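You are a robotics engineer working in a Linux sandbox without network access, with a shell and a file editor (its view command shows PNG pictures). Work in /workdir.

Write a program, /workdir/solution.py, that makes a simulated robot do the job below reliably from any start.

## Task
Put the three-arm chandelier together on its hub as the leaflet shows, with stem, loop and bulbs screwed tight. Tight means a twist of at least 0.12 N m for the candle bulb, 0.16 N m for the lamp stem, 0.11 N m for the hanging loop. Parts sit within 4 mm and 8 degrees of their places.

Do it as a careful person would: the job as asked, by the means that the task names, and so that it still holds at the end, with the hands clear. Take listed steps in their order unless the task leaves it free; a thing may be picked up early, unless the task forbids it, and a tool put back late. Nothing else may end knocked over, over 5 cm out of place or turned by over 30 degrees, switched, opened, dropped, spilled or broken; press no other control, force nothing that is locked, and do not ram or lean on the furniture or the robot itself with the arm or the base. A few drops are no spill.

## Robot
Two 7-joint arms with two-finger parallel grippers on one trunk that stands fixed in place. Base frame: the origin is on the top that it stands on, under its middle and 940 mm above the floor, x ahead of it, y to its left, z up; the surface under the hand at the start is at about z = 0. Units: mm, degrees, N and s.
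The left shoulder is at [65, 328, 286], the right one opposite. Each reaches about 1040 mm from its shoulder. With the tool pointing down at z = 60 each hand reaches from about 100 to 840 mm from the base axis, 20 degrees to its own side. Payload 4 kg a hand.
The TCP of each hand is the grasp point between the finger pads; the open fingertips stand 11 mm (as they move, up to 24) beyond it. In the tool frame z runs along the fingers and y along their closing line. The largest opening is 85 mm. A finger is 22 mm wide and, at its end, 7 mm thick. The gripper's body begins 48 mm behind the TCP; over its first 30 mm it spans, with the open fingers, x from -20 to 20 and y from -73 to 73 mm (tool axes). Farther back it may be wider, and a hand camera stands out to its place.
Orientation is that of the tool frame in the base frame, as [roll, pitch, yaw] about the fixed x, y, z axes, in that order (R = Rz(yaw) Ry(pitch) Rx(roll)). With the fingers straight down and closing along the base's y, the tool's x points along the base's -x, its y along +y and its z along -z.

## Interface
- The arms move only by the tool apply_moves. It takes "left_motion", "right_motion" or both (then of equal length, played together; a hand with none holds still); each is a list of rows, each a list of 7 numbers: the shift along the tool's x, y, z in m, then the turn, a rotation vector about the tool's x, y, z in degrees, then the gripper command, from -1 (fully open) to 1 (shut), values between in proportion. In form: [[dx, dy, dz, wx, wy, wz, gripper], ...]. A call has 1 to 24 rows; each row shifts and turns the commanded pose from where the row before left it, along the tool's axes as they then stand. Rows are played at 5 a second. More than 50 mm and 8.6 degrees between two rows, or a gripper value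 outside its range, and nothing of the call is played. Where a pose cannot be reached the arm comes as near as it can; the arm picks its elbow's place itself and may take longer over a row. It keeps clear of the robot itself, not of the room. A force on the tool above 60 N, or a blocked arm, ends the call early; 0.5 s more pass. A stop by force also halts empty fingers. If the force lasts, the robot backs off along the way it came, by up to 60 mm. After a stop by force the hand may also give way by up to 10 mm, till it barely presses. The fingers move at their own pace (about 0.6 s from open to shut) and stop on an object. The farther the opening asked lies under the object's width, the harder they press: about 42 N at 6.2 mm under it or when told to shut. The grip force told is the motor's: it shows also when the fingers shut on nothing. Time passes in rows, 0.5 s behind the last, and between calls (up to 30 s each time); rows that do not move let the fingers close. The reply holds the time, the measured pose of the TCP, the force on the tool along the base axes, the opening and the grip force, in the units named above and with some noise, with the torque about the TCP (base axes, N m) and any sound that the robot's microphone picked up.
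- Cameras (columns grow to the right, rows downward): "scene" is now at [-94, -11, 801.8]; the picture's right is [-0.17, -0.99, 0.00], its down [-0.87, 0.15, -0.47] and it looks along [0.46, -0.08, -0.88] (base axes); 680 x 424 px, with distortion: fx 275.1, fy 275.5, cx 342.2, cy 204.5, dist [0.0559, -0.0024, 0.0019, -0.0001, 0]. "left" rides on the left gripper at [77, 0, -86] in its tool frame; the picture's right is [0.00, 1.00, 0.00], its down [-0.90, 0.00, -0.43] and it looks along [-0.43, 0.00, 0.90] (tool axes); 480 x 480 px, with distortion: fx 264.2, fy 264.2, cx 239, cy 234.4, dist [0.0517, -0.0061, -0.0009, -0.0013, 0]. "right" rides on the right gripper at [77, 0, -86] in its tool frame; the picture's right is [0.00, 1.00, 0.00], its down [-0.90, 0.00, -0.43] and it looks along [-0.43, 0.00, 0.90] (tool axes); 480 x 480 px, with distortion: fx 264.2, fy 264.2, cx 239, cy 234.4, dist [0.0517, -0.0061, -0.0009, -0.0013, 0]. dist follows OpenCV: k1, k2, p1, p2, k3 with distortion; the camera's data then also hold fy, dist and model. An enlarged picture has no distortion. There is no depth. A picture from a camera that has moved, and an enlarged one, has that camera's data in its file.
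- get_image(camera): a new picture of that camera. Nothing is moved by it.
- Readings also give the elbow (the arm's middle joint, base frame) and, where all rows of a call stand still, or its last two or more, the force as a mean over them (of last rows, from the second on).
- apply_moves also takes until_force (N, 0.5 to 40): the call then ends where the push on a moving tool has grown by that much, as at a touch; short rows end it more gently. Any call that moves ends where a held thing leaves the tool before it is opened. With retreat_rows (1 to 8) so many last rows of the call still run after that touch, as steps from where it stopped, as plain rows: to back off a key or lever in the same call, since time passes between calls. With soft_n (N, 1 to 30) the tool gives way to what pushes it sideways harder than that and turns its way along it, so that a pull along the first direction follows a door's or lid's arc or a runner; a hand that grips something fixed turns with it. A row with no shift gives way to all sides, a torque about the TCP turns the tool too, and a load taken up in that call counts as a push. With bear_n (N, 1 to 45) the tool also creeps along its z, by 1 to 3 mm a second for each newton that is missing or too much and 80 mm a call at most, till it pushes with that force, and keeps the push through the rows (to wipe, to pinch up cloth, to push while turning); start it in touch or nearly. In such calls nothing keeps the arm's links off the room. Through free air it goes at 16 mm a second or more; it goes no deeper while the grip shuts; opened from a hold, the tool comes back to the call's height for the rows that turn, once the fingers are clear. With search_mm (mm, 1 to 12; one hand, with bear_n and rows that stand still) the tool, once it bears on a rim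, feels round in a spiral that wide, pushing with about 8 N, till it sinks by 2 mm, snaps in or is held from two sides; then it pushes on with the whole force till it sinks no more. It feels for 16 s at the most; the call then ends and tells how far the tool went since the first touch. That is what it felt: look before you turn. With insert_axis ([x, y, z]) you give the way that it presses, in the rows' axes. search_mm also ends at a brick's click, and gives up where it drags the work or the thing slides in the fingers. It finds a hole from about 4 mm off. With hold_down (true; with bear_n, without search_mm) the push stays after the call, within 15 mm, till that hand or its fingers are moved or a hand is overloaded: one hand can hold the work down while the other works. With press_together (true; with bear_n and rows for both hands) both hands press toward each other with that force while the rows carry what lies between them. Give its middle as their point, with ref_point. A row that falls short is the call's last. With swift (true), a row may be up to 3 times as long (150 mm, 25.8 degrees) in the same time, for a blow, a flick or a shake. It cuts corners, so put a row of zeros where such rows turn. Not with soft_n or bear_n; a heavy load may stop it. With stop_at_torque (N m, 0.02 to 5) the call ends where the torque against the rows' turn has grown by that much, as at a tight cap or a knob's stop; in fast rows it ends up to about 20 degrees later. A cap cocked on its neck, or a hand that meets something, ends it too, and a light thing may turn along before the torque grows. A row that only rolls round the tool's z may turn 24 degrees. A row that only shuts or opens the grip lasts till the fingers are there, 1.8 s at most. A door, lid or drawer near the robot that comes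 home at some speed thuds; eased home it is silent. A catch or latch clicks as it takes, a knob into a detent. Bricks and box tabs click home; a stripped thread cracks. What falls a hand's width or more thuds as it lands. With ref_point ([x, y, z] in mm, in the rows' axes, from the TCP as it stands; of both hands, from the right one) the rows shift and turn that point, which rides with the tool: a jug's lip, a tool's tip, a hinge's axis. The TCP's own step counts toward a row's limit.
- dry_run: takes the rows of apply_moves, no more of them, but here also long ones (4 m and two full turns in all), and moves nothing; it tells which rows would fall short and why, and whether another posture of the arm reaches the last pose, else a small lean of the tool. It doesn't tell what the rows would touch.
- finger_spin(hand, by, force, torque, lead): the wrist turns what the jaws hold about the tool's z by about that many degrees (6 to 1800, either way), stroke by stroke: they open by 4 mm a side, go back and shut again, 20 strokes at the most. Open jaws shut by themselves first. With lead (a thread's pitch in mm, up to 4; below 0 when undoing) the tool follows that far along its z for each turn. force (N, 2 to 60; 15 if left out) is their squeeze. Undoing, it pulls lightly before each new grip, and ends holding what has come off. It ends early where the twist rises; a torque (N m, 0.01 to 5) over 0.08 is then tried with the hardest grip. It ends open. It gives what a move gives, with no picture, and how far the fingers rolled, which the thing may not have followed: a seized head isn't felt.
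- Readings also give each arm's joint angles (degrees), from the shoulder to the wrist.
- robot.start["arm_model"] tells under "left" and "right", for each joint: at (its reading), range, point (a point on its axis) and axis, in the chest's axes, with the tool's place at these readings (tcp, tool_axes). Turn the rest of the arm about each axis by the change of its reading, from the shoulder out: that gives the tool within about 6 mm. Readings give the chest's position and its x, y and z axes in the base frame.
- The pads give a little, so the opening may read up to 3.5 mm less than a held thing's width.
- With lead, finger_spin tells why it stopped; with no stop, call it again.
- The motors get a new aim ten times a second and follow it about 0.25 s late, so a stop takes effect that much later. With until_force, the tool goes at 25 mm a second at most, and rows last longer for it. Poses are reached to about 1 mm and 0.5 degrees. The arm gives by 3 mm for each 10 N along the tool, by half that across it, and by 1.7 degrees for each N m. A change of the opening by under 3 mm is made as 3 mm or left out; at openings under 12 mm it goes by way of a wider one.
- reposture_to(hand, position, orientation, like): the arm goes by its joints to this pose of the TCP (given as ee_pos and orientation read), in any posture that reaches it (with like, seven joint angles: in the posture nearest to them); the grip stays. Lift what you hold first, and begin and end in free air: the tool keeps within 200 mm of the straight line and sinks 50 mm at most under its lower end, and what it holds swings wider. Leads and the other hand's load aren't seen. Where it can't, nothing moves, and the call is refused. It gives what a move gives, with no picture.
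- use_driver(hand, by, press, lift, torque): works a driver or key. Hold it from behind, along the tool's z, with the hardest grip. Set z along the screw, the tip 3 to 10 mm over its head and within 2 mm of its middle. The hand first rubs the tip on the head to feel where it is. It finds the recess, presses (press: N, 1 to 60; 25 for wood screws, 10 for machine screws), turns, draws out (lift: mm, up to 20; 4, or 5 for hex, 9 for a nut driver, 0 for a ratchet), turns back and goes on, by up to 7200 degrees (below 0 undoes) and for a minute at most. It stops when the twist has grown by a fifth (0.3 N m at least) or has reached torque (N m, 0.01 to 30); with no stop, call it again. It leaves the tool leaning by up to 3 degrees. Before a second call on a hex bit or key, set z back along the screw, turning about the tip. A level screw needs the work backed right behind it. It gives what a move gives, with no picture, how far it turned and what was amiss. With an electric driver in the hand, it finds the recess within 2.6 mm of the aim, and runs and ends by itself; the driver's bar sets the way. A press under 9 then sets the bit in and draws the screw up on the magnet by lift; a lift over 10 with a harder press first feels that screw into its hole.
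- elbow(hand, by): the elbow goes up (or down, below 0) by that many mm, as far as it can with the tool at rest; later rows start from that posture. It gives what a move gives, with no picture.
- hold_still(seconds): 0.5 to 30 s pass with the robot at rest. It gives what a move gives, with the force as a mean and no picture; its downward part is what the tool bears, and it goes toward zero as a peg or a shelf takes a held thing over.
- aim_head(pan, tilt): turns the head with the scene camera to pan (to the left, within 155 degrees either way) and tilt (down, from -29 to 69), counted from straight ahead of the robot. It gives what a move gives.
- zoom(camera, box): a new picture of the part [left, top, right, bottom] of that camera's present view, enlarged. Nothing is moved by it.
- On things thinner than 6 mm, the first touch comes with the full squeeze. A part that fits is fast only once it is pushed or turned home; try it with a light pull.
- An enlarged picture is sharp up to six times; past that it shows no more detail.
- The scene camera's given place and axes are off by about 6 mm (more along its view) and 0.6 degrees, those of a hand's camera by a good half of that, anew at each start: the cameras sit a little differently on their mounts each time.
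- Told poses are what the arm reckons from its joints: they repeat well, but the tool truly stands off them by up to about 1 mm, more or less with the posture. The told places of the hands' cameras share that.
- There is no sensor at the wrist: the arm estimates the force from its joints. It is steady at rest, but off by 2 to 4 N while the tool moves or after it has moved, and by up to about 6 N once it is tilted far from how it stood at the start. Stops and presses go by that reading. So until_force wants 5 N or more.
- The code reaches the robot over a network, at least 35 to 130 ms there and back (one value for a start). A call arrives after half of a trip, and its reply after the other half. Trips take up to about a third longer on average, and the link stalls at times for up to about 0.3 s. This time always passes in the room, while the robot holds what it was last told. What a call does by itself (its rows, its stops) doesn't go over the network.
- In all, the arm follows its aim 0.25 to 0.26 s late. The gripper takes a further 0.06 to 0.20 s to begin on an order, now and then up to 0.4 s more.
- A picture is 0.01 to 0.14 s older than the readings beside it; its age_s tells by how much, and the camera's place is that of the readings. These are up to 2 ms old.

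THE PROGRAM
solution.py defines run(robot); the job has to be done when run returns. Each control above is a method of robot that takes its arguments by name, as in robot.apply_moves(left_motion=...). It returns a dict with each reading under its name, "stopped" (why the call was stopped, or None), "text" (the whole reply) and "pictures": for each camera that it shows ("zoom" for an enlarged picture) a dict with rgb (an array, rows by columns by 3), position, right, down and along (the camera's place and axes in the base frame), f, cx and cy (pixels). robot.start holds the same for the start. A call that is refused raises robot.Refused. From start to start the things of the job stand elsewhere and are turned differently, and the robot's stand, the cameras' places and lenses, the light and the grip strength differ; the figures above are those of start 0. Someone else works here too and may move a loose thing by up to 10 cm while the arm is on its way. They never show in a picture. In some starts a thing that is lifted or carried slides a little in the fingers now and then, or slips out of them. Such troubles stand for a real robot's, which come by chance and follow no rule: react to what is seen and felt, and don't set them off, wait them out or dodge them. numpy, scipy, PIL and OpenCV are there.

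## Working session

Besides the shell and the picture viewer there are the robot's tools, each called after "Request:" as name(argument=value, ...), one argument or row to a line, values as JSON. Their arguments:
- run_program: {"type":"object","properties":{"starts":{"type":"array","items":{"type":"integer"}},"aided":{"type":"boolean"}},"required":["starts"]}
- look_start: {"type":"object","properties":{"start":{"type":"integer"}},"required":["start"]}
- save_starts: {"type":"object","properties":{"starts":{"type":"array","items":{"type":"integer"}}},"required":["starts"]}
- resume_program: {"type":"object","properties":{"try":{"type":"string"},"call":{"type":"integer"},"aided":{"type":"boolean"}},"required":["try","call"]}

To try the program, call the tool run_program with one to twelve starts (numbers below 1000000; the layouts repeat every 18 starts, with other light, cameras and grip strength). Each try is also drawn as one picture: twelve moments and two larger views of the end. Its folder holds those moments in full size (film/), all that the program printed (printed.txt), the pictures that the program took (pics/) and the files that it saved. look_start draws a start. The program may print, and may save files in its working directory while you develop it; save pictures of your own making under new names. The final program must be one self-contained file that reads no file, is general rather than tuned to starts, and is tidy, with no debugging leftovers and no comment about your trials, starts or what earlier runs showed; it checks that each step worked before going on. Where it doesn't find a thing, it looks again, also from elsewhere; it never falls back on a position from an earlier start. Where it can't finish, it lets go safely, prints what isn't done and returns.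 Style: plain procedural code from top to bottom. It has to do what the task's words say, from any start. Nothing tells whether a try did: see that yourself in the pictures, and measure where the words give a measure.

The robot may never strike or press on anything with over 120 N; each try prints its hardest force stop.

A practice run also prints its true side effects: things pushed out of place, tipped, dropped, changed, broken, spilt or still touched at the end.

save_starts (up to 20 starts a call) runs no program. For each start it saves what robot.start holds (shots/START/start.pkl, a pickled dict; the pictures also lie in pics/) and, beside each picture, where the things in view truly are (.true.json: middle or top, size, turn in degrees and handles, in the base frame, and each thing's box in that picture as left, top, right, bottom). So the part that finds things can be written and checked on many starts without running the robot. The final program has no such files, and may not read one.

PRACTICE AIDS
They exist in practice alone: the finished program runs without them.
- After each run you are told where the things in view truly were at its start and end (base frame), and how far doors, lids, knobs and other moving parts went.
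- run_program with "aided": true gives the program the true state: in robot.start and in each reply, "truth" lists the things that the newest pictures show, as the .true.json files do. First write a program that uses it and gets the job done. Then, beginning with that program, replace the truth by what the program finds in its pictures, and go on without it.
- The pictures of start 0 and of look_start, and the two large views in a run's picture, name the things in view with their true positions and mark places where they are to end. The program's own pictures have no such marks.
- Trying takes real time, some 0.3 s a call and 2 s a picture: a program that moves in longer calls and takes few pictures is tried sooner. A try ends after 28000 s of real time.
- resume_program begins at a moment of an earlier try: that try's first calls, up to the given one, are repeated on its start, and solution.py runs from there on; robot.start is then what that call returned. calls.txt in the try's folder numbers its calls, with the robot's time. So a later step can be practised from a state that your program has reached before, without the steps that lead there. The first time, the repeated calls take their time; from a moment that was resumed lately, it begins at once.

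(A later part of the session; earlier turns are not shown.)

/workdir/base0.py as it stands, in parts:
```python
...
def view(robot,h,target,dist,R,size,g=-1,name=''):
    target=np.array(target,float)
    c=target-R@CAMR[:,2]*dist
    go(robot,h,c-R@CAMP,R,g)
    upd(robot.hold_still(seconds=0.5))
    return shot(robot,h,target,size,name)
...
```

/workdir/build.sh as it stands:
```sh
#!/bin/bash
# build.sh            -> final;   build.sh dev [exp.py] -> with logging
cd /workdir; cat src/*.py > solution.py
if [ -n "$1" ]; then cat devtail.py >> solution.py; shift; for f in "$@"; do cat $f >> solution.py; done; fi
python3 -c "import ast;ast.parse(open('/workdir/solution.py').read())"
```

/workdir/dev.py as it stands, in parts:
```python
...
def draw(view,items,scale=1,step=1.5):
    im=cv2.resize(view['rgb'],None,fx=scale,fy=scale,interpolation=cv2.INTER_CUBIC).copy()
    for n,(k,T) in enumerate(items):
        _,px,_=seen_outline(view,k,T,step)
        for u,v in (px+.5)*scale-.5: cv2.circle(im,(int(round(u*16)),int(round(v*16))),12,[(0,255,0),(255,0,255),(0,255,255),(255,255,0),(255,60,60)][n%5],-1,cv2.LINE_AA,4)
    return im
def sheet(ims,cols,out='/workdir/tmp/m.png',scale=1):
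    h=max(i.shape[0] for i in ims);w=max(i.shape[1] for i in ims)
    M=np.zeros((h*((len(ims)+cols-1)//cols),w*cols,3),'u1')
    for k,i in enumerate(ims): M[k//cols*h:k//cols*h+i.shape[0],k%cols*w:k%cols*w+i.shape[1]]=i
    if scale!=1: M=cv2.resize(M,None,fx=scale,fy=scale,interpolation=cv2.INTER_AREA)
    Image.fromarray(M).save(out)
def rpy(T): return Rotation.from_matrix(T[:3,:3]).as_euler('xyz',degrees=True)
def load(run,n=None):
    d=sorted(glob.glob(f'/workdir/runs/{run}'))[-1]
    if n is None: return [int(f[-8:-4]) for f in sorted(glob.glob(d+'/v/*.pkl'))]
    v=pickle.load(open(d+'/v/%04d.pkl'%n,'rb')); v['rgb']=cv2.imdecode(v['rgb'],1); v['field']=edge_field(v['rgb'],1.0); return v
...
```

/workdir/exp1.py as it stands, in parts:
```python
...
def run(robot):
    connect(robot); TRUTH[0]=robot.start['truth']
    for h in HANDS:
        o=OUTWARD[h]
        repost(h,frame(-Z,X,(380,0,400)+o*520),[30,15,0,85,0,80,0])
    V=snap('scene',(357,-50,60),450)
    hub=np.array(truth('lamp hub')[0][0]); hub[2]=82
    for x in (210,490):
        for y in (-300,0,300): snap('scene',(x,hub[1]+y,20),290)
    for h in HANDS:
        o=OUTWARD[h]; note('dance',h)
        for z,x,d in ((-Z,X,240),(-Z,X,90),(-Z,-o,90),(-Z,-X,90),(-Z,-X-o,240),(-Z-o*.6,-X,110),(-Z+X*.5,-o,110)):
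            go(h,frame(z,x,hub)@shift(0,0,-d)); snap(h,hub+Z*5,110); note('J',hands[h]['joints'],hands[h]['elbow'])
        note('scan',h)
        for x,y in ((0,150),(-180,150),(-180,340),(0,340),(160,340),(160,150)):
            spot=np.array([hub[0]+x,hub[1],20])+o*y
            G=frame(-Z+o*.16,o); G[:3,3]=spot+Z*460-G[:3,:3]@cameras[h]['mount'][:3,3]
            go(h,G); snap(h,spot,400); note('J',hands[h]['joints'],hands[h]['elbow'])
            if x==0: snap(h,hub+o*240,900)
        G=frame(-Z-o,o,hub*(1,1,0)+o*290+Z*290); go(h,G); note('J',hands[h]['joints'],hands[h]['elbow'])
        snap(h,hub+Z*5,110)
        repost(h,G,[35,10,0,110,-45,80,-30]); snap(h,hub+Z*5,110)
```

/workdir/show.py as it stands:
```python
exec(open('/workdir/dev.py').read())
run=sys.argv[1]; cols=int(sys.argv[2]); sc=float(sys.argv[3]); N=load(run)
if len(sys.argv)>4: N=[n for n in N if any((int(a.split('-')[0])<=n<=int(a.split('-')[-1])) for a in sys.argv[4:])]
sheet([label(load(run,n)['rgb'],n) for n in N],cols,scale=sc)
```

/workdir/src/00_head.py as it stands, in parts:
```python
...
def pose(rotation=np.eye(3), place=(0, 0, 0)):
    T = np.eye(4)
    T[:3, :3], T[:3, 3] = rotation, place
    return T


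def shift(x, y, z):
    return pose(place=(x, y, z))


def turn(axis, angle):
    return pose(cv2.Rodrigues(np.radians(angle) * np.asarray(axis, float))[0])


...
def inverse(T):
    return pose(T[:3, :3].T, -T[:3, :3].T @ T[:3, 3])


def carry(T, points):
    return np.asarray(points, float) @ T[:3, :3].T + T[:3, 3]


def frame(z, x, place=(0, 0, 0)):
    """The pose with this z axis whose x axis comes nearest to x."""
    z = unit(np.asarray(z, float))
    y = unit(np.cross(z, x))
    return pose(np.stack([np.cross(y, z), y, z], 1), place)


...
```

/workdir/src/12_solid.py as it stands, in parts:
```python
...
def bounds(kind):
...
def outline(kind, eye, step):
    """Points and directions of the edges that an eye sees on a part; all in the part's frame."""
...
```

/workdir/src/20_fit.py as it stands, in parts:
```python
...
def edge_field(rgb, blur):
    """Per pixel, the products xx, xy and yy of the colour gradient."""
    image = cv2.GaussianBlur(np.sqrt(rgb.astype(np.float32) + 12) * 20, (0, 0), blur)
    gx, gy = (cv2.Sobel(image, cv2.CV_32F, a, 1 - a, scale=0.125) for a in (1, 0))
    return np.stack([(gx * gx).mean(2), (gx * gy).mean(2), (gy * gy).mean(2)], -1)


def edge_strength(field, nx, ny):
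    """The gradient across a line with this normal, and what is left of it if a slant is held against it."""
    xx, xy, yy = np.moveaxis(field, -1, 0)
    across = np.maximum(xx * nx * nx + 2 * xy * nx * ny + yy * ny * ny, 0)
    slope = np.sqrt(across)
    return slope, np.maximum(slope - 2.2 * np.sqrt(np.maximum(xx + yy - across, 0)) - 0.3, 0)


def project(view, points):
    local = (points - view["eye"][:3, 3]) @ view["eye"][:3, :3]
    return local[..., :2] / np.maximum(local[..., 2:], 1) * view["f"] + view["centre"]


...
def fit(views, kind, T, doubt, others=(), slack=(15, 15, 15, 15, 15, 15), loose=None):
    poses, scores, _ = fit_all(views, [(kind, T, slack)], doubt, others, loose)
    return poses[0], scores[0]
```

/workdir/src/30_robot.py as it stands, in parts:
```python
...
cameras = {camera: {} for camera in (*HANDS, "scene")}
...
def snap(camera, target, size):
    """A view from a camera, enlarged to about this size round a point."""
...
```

Request:
run_program(
  starts=[0,1],
  aided=true,
)

```text
start 0: the program crashed; ended at 13 s after 3 calls; force stops 0; side effects: none; picture: runs/020_start0/film.png
truly, at the start (base frame, mm): lamp arm middle [188.0, 143.0, 14.0], turned 137.0 degrees; drip cup middle [163.0, -206.0, 12.0], turned 111.0 degrees; candle sleeve middle [171.0, -390.0, 23.0], turned -168.0 degrees; lamp arm middle [343.0, 225.0, 23.0], turned 49.0 degrees; drip cup middle [310.0, -196.0, 15.0], turned -92.0 degrees; candle sleeve middle [274.0, -131.0, 23.0], turned 148.0 degrees; lamp arm middle [601.0, 117.0, 10.0], turned 123.0 degrees; drip cup middle [389.0, -137.0, 12.0], turned 137.0 degrees; candle sleeve middle [557.0, -233.0, 13.0], turned -92.0 degrees; hub cover middle [421.0, 309.0, 17.0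], turned -9.0 degrees; candle bulb middle [420.0, -244.0, 26.0], turned -120.0 degrees; candle bulb middle [297.0, -286.0, 26.0], turned 93.0 degrees; candle bulb middle [504.0, -347.0, 26.0], turned -72.0 degrees; lamp stem middle [497.0, -161.0, 25.0], turned 115.0 degrees; hanging loop middle [441.0, -306.0, 17.0], turned -101.0 degrees; lamp hub middle [357.0, 2.0, 73.0], turned -92.0 degrees
truly, at the end (base frame, mm): lamp arm middle [188.0, 143.0, 14.0], turned 137.0 degrees; drip cup middle [163.0, -206.0, 12.0], turned 111.0 degrees; candle sleeve middle [171.0, -390.0, 23.0], turned -168.0 degrees; lamp arm middle [343.0, 225.0, 23.0], turned 49.0 degrees; drip cup middle [310.0, -196.0, 15.0], turned -92.0 degrees; candle sleeve middle [274.0, -131.0, 23.0], turned 148.0 degrees; lamp arm middle [601.0, 117.0, 10.0], turned 123.0 degrees; drip cup middle [389.0, -137.0, 12.0], turned 137.0 degrees; candle sleeve middle [557.0, -233.0, 13.0], turned -92.0 degrees; hub cover middle [421.0, 309.0, 17.0], turned -9.0 degrees; candle bulb middle [420.0, -244.0, 26.0], turned -120.0 degrees; candle bulb middle [297.0, -286.0, 26.0], turned 93.0 degrees; candle bulb middle [504.0, -347.0, 26.0], turned -72.0 degrees; lamp stem middle [497.0, -161.0, 25.0], turned 115.0 degrees; hanging loop middle [441.0, -306.0, 17.0], turned -101.0 degrees; mug middle [458.0, 629.0, 47.0], turned 108.0 degrees
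Traceback (most recent call last):
  File "solution.py", line 589, in run
    hub=np.array(truth('lamp hub')[0][0]); hub[2]=82
                 ~~~~~~~~~~~~~~~~~^^^
IndexError: list index out of range

start 1: the program crashed; ended at 12 s after 3 calls; force stops 0; side effects: none; picture: runs/020_start1/film.png
truly, at the start (base frame, mm): lamp arm middle [158.0, 104.0, 17.0], turned 122.0 degrees; drip cup middle [228.0, -260.0, 15.0], turned -79.0 degrees; candle sleeve middle [163.0, -262.0, 23.0], turned -42.0 degrees; lamp arm middle [276.0, 214.0, 36.0], turned -170.0 degrees; candle sleeve middle [363.0, -387.0, 32.0], turned 177.0 degrees; lamp arm middle [423.0, -35.0, 16.0], turned 16.0 degrees; drip cup middle [408.0, -251.0, 15.0], turned 51.0 degrees; candle sleeve middle [460.0, -444.0, 32.0], turned -3.0 degrees; hub cover middle [333.0, 84.0, 17.0], turned 174.0 degrees; candle bulb middle [307.0, -381.0, 26.0], turned -31.0 degrees; candle bulb middle [133.0, -281.0, 17.0], turned 173.0 degrees; candle bulb middle [505.0, -371.0, 26.0], turned -136.0 degrees; lamp stem middle [502.0, -453.0, 25.0], turned 120.0 degrees; hanging loop middle [438.0, -361.0, 17.0], turned 77.0 degrees; lamp hub middle [357.0, -98.0, 73.0], turned -92.0 degrees; lamp leaflet middle [709.0, -355.0, 184.0], turned -92.0 degrees
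truly, at the end (base frame, mm): lamp arm middle [158.0, 104.0, 17.0], turned 122.0 degrees; drip cup middle [228.0, -260.0, 15.0], turned -79.0 degrees; candle sleeve middle [163.0, -262.0, 23.0], turned -42.0 degrees; lamp arm middle [276.0, 214.0, 36.0], turned -170.0 degrees; drip cup middle [154.0, -460.0, 12.0], turned 45.0 degrees; candle sleeve middle [363.0, -387.0, 32.0], turned 177.0 degrees; lamp arm middle [423.0, -35.0, 16.0], turned 16.0 degrees; drip cup middle [408.0, -251.0, 15.0], turned 51.0 degrees; candle sleeve middle [460.0, -444.0, 32.0], turned -3.0 degrees; hub cover middle [333.0, 84.0, 17.0], turned 174.0 degrees; candle bulb middle [307.0, -381.0, 26.0], turned -31.0 degrees; candle bulb middle [133.0, -281.0, 17.0], turned 173.0 degrees; candle bulb middle [505.0, -371.0, 26.0], turned -136.0 degrees; lamp stem middle [502.0, -453.0, 25.0], turned 120.0 degrees; hanging loop middle [438.0, -361.0, 17.0], turned 77.0 degrees; mug middle [458.0, 529.0, 47.0], turned 108.0 degrees
Traceback (most recent call last):
  File "solution.py", line 589, in run
    hub=np.array(truth('lamp hub')[0][0]); hub[2]=82
                 ~~~~~~~~~~~~~~~~~^^^
IndexError: list index out of range
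```

```bash
cd /workdir; cut -c1-200 runs/020_start1/log.txt | grep -v apply_moves; python3 show.py 020_start1 8 0.35
```

```text
[1 6]    . reposture_to l {} [380.5 519.9 400.1] F [ 1.7  1.5 -0.5] M [-0.34  0.32 -0.11] w 85.0 g 0.1 j7 35.6  
[1 6] J [-7.3  8.2 28.5 81.3 -3.9 91.8 35.6] [122.  344.2 702.1]
[2 12]    . reposture_to r {} [ 380.2 -520.1  400.6] F [ 0.7 -0.5 -0.8] M [0.13 0.19 0.11] w 85.0 g 0.0 j7 35.3  
[2 12] J [-6.2  8.  29.5 81.5 -3.8 91.5 35.3] [ 121.  -342.9  702.1]
```

View /workdir/tmp/m.png

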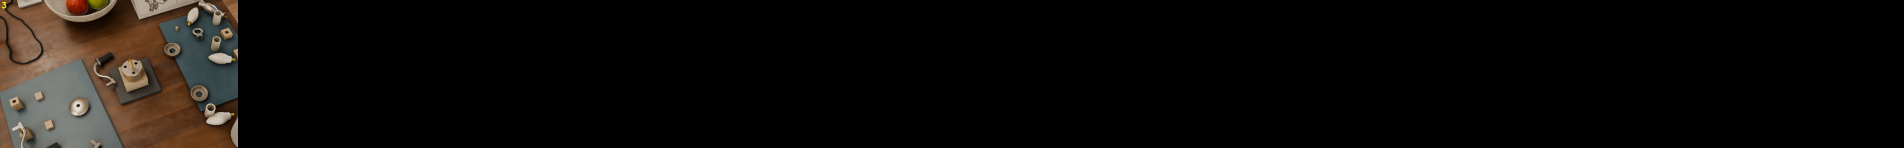

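```bash
cd /workdir && sed -i "s/    hub=np.array(truth/    snap('scene',(357,-50,80),150); hub=np.array(truth/" exp1.py && ./build.sh dev exp1.py
```

```text
(no output)
```

Request:
run_program(
  starts=[1],
  aided=true,
)

```text
start 1: the program crashed; ended at 12 s after 4 calls; force stops 0; side effects: none; picture: runs/021_start1/film.png
truly, at the start (base frame, mm): lamp arm middle [158.0, 104.0, 17.0], turned 122.0 degrees; drip cup middle [228.0, -260.0, 15.0], turned -79.0 degrees; candle sleeve middle [163.0, -262.0, 23.0], turned -42.0 degrees; lamp arm middle [276.0, 214.0, 36.0], turned -170.0 degrees; candle sleeve middle [363.0, -387.0, 32.0], turned 177.0 degrees; lamp arm middle [423.0, -35.0, 16.0], turned 16.0 degrees; drip cup middle [408.0, -251.0, 15.0], turned 51.0 degrees; candle sleeve middle [460.0, -444.0, 32.0], turned -3.0 degrees; hub cover middle [333.0, 84.0, 17.0], turned 174.0 degrees; candle bulb middle [307.0, -381.0, 26.0], turned -31.0 degrees; candle bulb middle [133.0, -281.0, 17.0], turned 173.0 degrees; candle bulb middle [505.0, -371.0, 26.0], turned -136.0 degrees; lamp stem middle [502.0, -453.0, 25.0], turned 120.0 degrees; hanging loop middle [438.0, -361.0, 17.0], turned 77.0 degrees; lamp hub middle [357.0, -98.0, 73.0], turned -92.0 degrees; lamp leaflet middle [709.0, -355.0, 184.0], turned -92.0 degrees
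truly, at the end (base frame, mm): lamp arm middle [158.0, 104.0, 17.0], turned 122.0 degrees; drip cup middle [228.0, -260.0, 15.0], turned -79.0 degrees; candle sleeve middle [163.0, -262.0, 23.0], turned -42.0 degrees; lamp arm middle [276.0, 214.0, 36.0], turned -170.0 degrees; drip cup middle [154.0, -460.0, 12.0], turned 45.0 degrees; candle sleeve middle [363.0, -387.0, 32.0], turned 177.0 degrees; lamp arm middle [423.0, -35.0, 16.0], turned 16.0 degrees; drip cup middle [408.0, -251.0, 15.0], turned 51.0 degrees; candle sleeve middle [460.0, -444.0, 32.0], turned -3.0 degrees; hub cover middle [333.0, 84.0, 17.0], turned 174.0 degrees; candle bulb middle [307.0, -381.0, 26.0], turned -31.0 degrees; candle bulb middle [133.0, -281.0, 17.0], turned 173.0 degrees; candle bulb middle [505.0, -371.0, 26.0], turned -136.0 degrees; lamp stem middle [502.0, -453.0, 25.0], turned 120.0 degrees; hanging loop middle [438.0, -361.0, 17.0], turned 77.0 degrees; mug middle [458.0, 529.0, 47.0], turned 108.0 degrees
Traceback (most recent call last):
  File "solution.py", line 589, in run
    snap('scene',(357,-50,80),150); hub=np.array(truth('lamp hub')[0][0]); hub[2]=82
                                                 ~~~~~~~~~~~~~~~~~^^^
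IndexError: list index out of range
```

```bash
cd /workdir; cut -c1-200 runs/021_start1/log.txt | grep -v apply_moves; python3 show.py 021_start1 8 0.35
```

```text
[1 6]    . reposture_to l {} [380.1 520.2 399.4] F [ 2.2  1.5 -0.5] M [-0.24  0.42 -0.12] w 85.0 g 0.1 j7 35.6  
[1 6] J [-5.8  8.  30.3 81.8 -4.1 91.3 35.6] [120.  342.2 702.1]
[2 12]    . reposture_to r {} [ 380.2 -519.8  400.4] F [ 1.2 -1.  -0.6] M [0.23 0.29 0.17] w 85.0 g 0.0 j7 36.1  
[2 12] J [-5.3  8.1 30.9 81.5 -4.3 91.7 36.1] [ 122.  -341.9  702.1]
```

View /workdir/tmp/m.png

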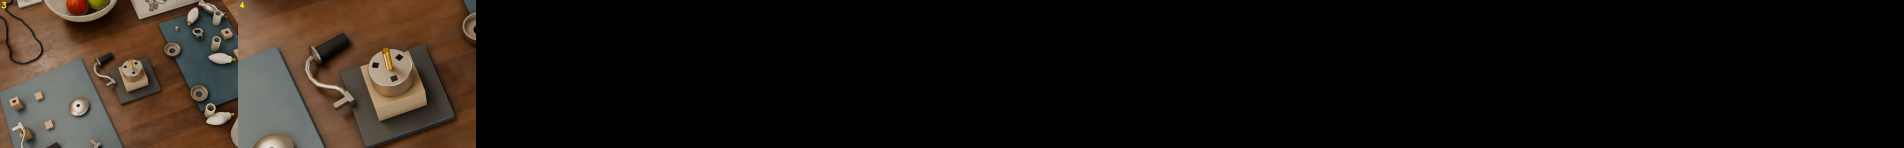

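```bash
cd /workdir && cat > src/22_match.py <<'EOF'
# ---------------------------------------------------------------- finding things in pictures
# How a thing may rest: (roll, pitch, height of its middle, range of yaws that look different).

TIPPED = [(0, 0, 16, 1), (18, 0, 16, 360)]
RESTS = {"hub": [(0, 0, 88, 120)], "cover": TIPPED, "cup": TIPPED,
         "arm": [(side * roll, 0, 20, 360) for side in (-1, 1) for roll in (82, 100)] + [(0, 0, 61, 360)],
         "stem": [(90, 0, 22, 360), (0, 0, 65, 1)], "loop": [(102, 0, 16, 360), (0, 0, 33, 180)],
         "sleeve": [(90, 0, 19, 180), (0, 0, 28, 1)], "bulb": [(88, 0, 24, 360), (68, 0, 30, 360), (0, 0, 55, 1)],
         "arm board": [(0, 0, 20, 360)], "trim board": [(0, 0, 13, 360)]}
PLANE_Z = 20.0
SLANTS = 12


@lru_cache(None)
def stencils(kind, cell, aside, height):
    """A thing's resting poses with their outlines as cast on a level plane: slant, row and column of each point."""
    eye = np.array([aside, 0.0, height])
    low, high = bounds(kind)
    size = np.linalg.norm(high - low)
    made = []
    for roll, pitch, level, yaws in RESTS[kind]:
        step = 45 if RESTS[kind] is TIPPED else min(12, 400 * cell / size)
        for yaw in np.linspace(0, yaws, int(yaws / step + 0.99), endpoint=False):
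            T = (pose(place=eye * (level - PLANE_Z) / height) @ turn(Z, yaw) @ turn(Y, pitch) @ turn(X, roll)
                 @ pose(place=-(low + high) / 2))
            points, ways = outline(kind, carry(inverse(T), eye), 2.5 * cell)
            ends = carry(T, [points, points + ways])
            here, there = (eye + (ends - eye) * height / (height - ends[..., 2:]))[..., :2] / cell
            slant = np.arctan2(*(there - here).T[::-1]) / np.pi * SLANTS
            made.append((T, np.rint([np.rint(slant) % SLANTS, here[:, 1], here[:, 0]]).astype(int)))
    return made


def slant_maps(view, patch, cell, half):
    """For a square of the level plane as a view shows it: how near each cell is to an edge of each slant."""
    x, y = np.meshgrid(*[np.arange(-2 * half, 2 * half + 1) * cell / 2] * 2)
    pixels = project(view, carry(patch, np.stack([x, y, 0 * x], -1))).astype(np.float32)
    shrink = np.linalg.norm(pixels[2 * half, 2 * half] - pixels[2 * half + 1, 2 * half])
    smooth = cv2.GaussianBlur(view["rgb"], (0, 0), max(0.3, 0.4 * shrink))
    field = edge_field(cv2.remap(smooth, pixels, None, cv2.INTER_LINEAR, borderMode=cv2.BORDER_REPLICATE), 0.7)
    inside = ((pixels > 0) & (pixels < view["rgb"].shape[1::-1])).all(-1)
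    maps = []
    for a in np.arange(SLANTS) * np.pi / SLANTS:
        strength = edge_strength(field, float(-np.sin(a)), float(np.cos(a)))[1] * inside
        near = cv2.GaussianBlur(cv2.dilate(strength ** 2 / (strength ** 2 + 12), np.ones((3, 3))), (0, 0), 1.0)[::2, ::2]
        maps.append(near - 0.8 * cv2.blur(near, (15, 15)))
    return np.rint(np.array(maps) * 100).astype(np.int8)


def guesses(view, spot, kinds, cell=2, span=35):
    """The likeliest poses of these kinds within span cells of a spot, as (merit, kind, pose)."""
    sight = view["eye"][:3, 3] - (*spot[:2], PLANE_Z)
    patch = frame(Z, sight + 1e-3 * X, (*spot[:2], PLANE_Z))
    height = 1.3 ** np.rint(np.log(sight[2]) / np.log(1.3))
    aside = height * np.rint(np.hypot(*sight[:2]) / sight[2] * 7) / 7
    margin = 65
    windows = np.lib.stride_tricks.sliding_window_view(slant_maps(view, patch, cell, span + margin),
                                                       (2 * span + 1,) * 2, (1, 2))
    found = []
    for kind in kinds:
        made = stencils(kind, cell, aside, height)
        merits = np.array([windows[slant, row + margin, column + margin].sum(0, dtype=np.int16) / (len(row) + 8)
                           for _, (slant, row, column) in made])
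        for _ in range(4):
            k, row, column = np.unravel_index(merits.argmax(), merits.shape)
            found.append((merits[k, row, column], kind,
                          patch @ shift((column - span) * cell, (row - span) * cell, 0) @ made[k][0]))
            merits[:, max(row - 6, 0):row + 7, max(column - 6, 0):column + 7] = -100
    return found


EOF
cat > t1.py <<'EOF'
exec(open('dev.py').read())
ims=[]
for run in ('020_start0','020_start1'):
    v=load(run,3); t=time.time()
    G=sorted([g for x in (220,360,500) for y in (-260,-120,20,160) for g in guesses(v,(x,y),['hub'])],key=lambda g:-g[0])
    print(time.time()-t)
    for m,k,T in G[:5]:
        T2,s=fit([v],k,T,3,slack=(10,10,3,1,1,15)); print(round(m,1),T[:3,3],T2[:3,3],rpy(T2),round(s,2))
    ims.append(draw(v,[('hub',G[0][2])]))
sheet(ims,2)
EOF
python3 t1.py
```

```text
0.57979416847229
45.3 [366.77  -3.59  82.  ] [359.94  -1.8   85.6 ] [  0.61  -1.05 -62.13] 0.63
22.2 [380.74  -2.64  82.  ] [376.67  -1.49  82.21] [   0.26   -0.51 -106.61] 0.29
20.1 [ 357.38 -135.83   82.  ] [ 353.07 -134.53   81.21] [ -0.29  -0.1  -88.11] 0.26
20.0 [331.01 217.47  82.  ] [328.76 209.91  82.33] [  0.1    0.01 -80.85] 0.24
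19.5 [ 270.28 -181.16   82.  ] [ 276.9  -186.02   82.34] [ -0.19  -0.19 163.06] 0.33
0.3719046115875244
41.4 [350.2  -93.53  82.  ] [345.46 -94.15  84.75] [ -0.12   0.9  178.18] 0.55
26.4 [289.32  77.02  82.  ] [290.14  81.95  77.67] [  -1.     -0.59 -115.12] 0.32
23.0 [363.92 -96.31  82.  ] [361.46 -96.71  81.9 ] [   0.03    0.06 -138.13] 0.28
20.5 [ 183.06 -237.9    82.  ] [ 188.54 -238.59   82.69] [  -0.2    -0.05 -172.59] 0.29
20.5 [288.27  82.94  82.  ] [290.39  81.87  77.31] [  -1.04   -0.58 -114.8 ] 0.33
```

```bash
cd /workdir && python3 - <<'EOF'
s=open('exp1.py').read()
a=s.index("    snap('scene',(357,-50,80),150)"); b=s.index("    for x in (210,490)")
s=s[:a]+"    hub=max([g for x in (220,360,500) for y in (-260,-120,20,160) for g in guesses(V,(x,y),['hub'])],key=lambda g:g[0])[2]; _pk.dump(hub,open('hub.pkl','wb')); hub=hub[:3,3]\n"+s[b:]
open('exp1.py','w').write(s)
EOF
./build.sh dev exp1.py
```

```text
(no output)
```

Request:
run_program(
  starts=[1],
  aided=true,
)

```text
start 1: the program ran to its end; ended at 90 s after 101 calls; force stops 0; side effects: none; picture: runs/022_start1/film.png
truly, at the start (base frame, mm): lamp arm middle [158.0, 104.0, 17.0], turned 122.0 degrees; drip cup middle [228.0, -260.0, 15.0], turned -79.0 degrees; candle sleeve middle [163.0, -262.0, 23.0], turned -42.0 degrees; lamp arm middle [276.0, 214.0, 36.0], turned -170.0 degrees; candle sleeve middle [363.0, -387.0, 32.0], turned 177.0 degrees; lamp arm middle [423.0, -35.0, 16.0], turned 16.0 degrees; drip cup middle [408.0, -251.0, 15.0], turned 51.0 degrees; candle sleeve middle [460.0, -444.0, 32.0], turned -3.0 degrees; hub cover middle [333.0, 84.0, 17.0], turned 174.0 degrees; candle bulb middle [307.0, -381.0, 26.0], turned -31.0 degrees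; candle bulb middle [133.0, -281.0, 17.0], turned 173.0 degrees; candle bulb middle [505.0, -371.0, 26.0], turned -136.0 degrees; lamp stem middle [502.0, -453.0, 25.0], turned 120.0 degrees; hanging loop middle [438.0, -361.0, 17.0], turned 77.0 degrees; lamp hub middle [357.0, -98.0, 73.0], turned -92.0 degrees; lamp leaflet middle [709.0, -355.0, 184.0], turned -92.0 degrees
truly, at the end (base frame, mm): lamp arm middle [158.0, 104.0, 17.0], turned 122.0 degrees; drip cup middle [228.0, -260.0, 15.0], turned -79.0 degrees; candle sleeve middle [163.0, -262.0, 23.0], turned -42.0 degrees; lamp arm middle [276.0, 214.0, 36.0], turned -170.0 degrees; candle sleeve middle [363.0, -387.0, 32.0], turned 177.0 degrees; lamp arm middle [423.0, -35.0, 16.0], turned 16.0 degrees; drip cup middle [408.0, -251.0, 15.0], turned 51.0 degrees; candle sleeve middle [460.0, -444.0, 32.0], turned -3.0 degrees; hub cover middle [333.0, 84.0, 17.0], turned 174.0 degrees; candle bulb middle [307.0, -381.0, 26.0], turned -31.0 degrees; candle bulb middle [133.0, -281.0, 17.0], turned 173.0 degrees; candle bulb middle [505.0, -371.0, 26.0], turned -136.0 degrees; lamp stem middle [502.0, -453.0, 25.0], turned 120.0 degrees; hanging loop middle [438.0, -361.0, 17.0], turned 77.0 degrees; lamp trim board middle [353.0, -365.0, 13.0], turned -92.0 degrees; lamp arm board middle [316.0, 152.0, 20.0], turned -85.0 degrees
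truly, parts that move: kettle lid turns from 0 (shut) to 82 (open) degrees: -0 at the start, -0 to -0 on the way, -0 at the end
```

```bash
cd /workdir; cut -c1-200 runs/022_start1/log.txt | grep -v apply_moves; python3 show.py 022_start1 8 0.35
```

```text
[1 6]    . reposture_to l {} [380.3 520.2 400.1] F [ 2.3  1.3 -0.7] M [-0.23  0.43 -0.09] w 85.0 g 0.1 j7 35.8  
[1 6] J [-5.7  8.1 30.4 81.5 -4.1 91.6 35.8] [122.  342.2 702.1]
[2 12]    . reposture_to r {} [ 380.  -519.8  399.8] F [ 1.1 -0.5 -0.5] M [0.13 0.27 0.18] w 85.0 g 0.0 j7 35.6  
[2 12] J [-5.9  7.9 30.  81.8 -4.1 91.3 35.6] [ 120.  -342.9  702.1]
[9 12] dance left
[12 17] J [ 51.8  28.9  -6.3  65.7   2.9  85.8 -57.4] [188.9 173.9 655.1]
[15 19] J [ 52.   34.7  -5.8  84.2   3.9  61.3 -58.5] [211.9 145.  632.1]
[18 22] J [ 38.9  37.8 -28.3  83.5  19.1  63.5  19.2] [262.8 174.  620. ]
[21 25] J [ 28.3  44.3 -50.2  83.   35.3  69.2  97. ] [318.9 199.  590.1]
[24 27] J [ 34.   33.9 -42.2  65.1  22.2  88.5  63.5] [255.  206.9 638.2]
[27 29] J [ -8.7  37.6 -64.6 116.9  29.3  23.5 111.9] [308.1 377.  622.9]
[30 33] J [ 84.5  27.7  11.9 102.4  28.1  46.7  -3.4] [ 84.  135.1 658.1]
[30 33] scan left
[33 38] J [  79.5   27.3   48.2   64.8  -12.6  101.2 -125.8] [102.9 137.9 658. ]
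[37 40] J [ 109.1   13.9   46.9   81.2   -5.8   97.4 -152.7] [ 31.9 227.9 693.1]
[40 42] J [ 108.6  -17.4   32.9  105.    11.3   98.4 -166.8] [105.  444.  687.9]
[43 44] J [  89.8    6.7   64.6   89.8    2.    91.3 -115.3] [ 69.  276.  703.2]
[47 46] J [ 53.3  30.9  58.9  63.2 -17.4  98.9 -91.3] [199. 158. 644.]
[50 48] J [  52.3   46.9   51.4   28.3  -29.3  116.8 -114.9] [255.8  88.9 569.9]
[52 50] J [ 22.1   8.   43.7 122.  -47.6  78.9 -46.7] [121.1 312.9 702.1]
[54 52]    . reposture_to l {} [350.3 196.5 289.8] F [-0.1  0.3  0.5] M [0.13 0.12 0.18] w 85.0 g 0.2 j7 -48.2  
[54 52] J [ 11.5   7.5  31.6 121.6 -46.9  77.3 -48.2] [118.  325.  702.9]
[55 52] dance right
[58 55] J [ 33.3   9.4  -6.7  93.5   1.1  77.1 -40.1] [ 120.  -296.8  700.9]
[61 56] J [ 36.1  18.6  -3.5 111.8   1.4  49.6 -40.3] [ 171. -255.  685.]
[64 60] J [ 20.2  20.5 -24.4 111.2  10.8  50.2  39.8] [ 197.9 -284.8  680.9]
[67 63] J [  4.2  26.1 -47.6 110.5  24.   53.7 116.2] [ 241.  -324.2  666.1]
[70 65] J [  5.2  13.2 -42.4  92.4   9.   78.1  86.2] [ 152.  -328.9  696.1]
[73 67] J [-48.7  35.3 -74.5 127.5   9.3  30.7 153.5] [ 209.  -516.   632.8]
[76 72] J [ 57.9   8.7  -9.3 132.5  45.7  37.1 -13.8] [  98.1 -280.   702. ]
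[76 72] scan right
[79 77] J [  39.8    4.8    6.7   88.4    7.    91.6 -123.2] [  90.9 -311.   705. ]
[83 79] J [  53.3  -11.8   -5.3  103.7    3.7   96.  -148.1] [  12.  -402.9  698.2]
[86 81] J [  50.7  -32.6   16.3  113.2   16.4  103.6 -124.4] [ -79.1 -507.9  641. ]
[89 82] J [ 55.1  -6.7  47.9  97.7  14.1  88.1 -98.3] [  41.1 -369.8  703.9]
[93 84] J [ 34.9  24.   55.6  71.9 -10.8  91.1 -72.5] [ 208.9 -236.   668. ]
[96 86] J [ 51.4  30.   53.4  62.6 -14.7  98.4 -94. ] [ 200.  -167.1  648. ]
[98 89] J [ -4.   25.4  55.3 106.3 -39.4 103.4 -19.3] [ 244.1 -350.8  664. ]
[100 90]    . reposture_to r {} [ 350.  -383.5  290.3] F [-0.1 -1.7 -1.9] M [ 0.27 -0.08 -0.01] w 85.0 g 0.0 j7 -23.9  
[100 90] J [-11.2  22.3  43.8 106.1 -37.6  99.7 -23.9] [ 219.1 -368.9  673. ]
```

View /workdir/tmp/m.png

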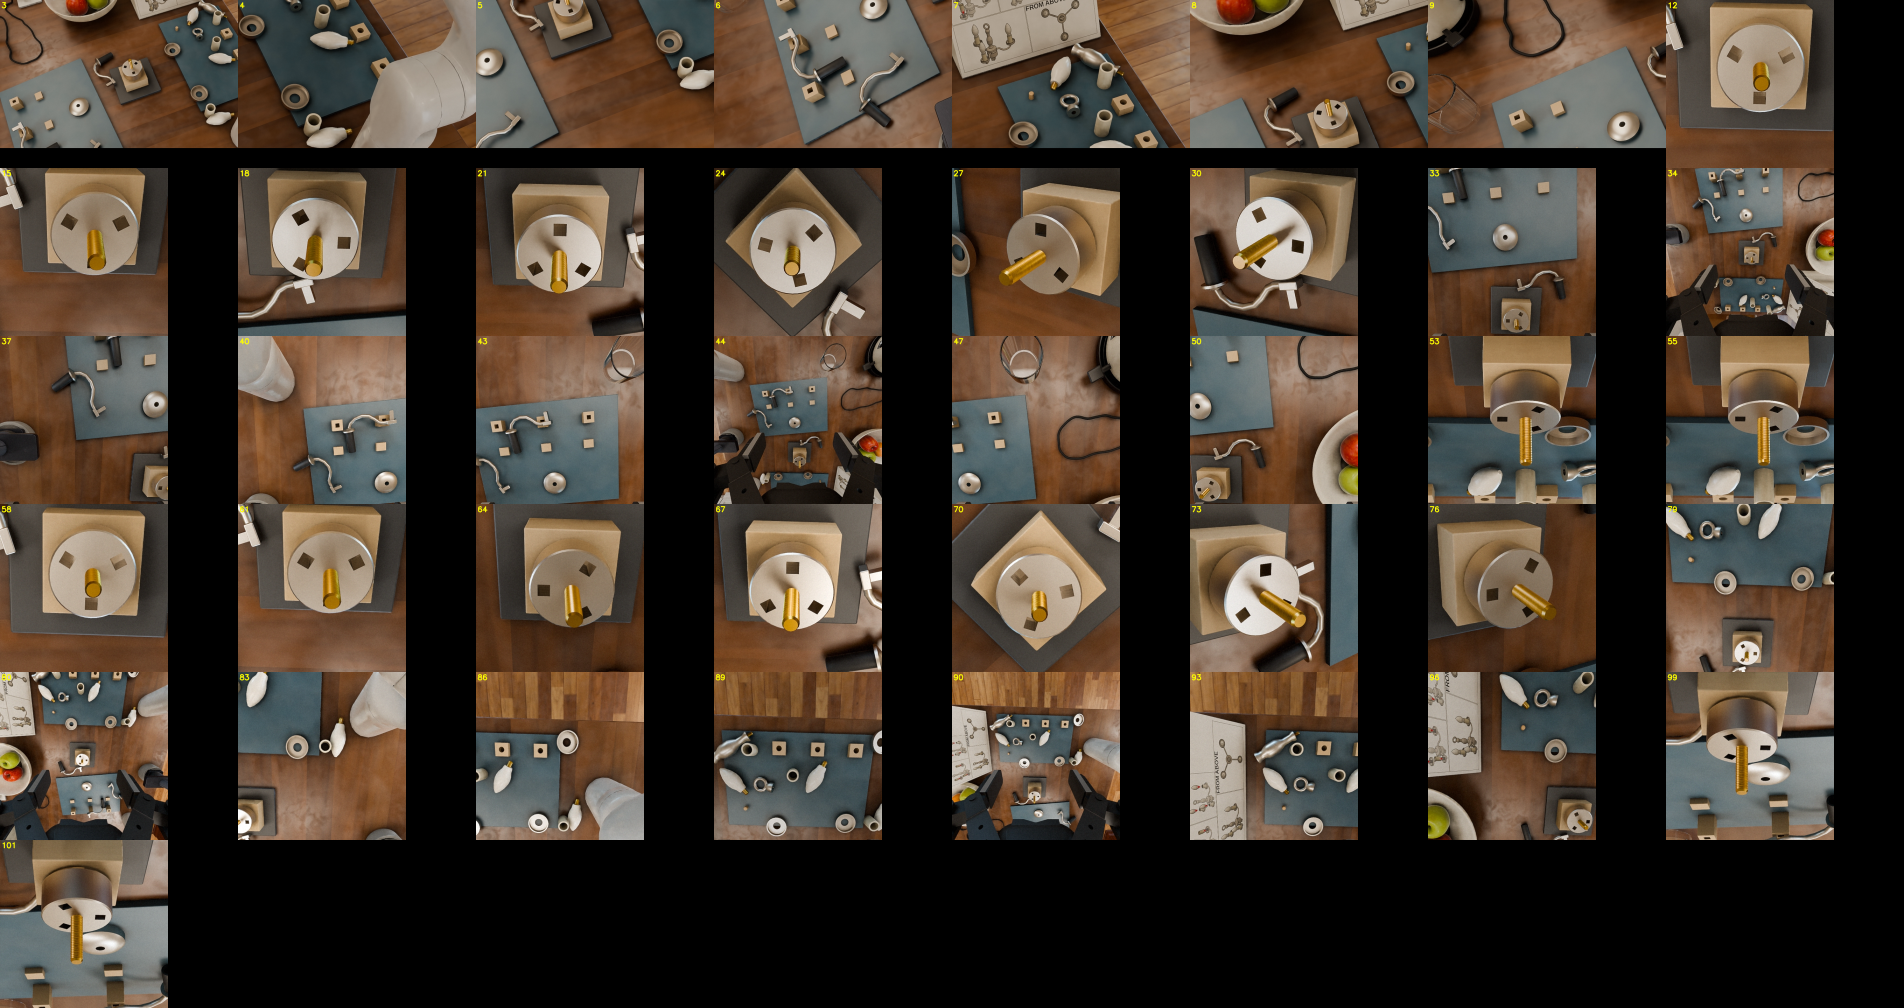

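```bash
cd /workdir && python3 - <<'EOF'
s=open('exp1.py').read()
s=s.replace("G=frame(-Z+o*.16,o); G[:3,3]=spot+Z*460-G[:3,:3]@cameras[h]['mount'][:3,3]","G=frame(-Z,X,spot+Z*370-X*x*.25)")
open('exp1.py','w').write(s)
EOF
./build.sh dev exp1.py
```

```text
(no output)
```

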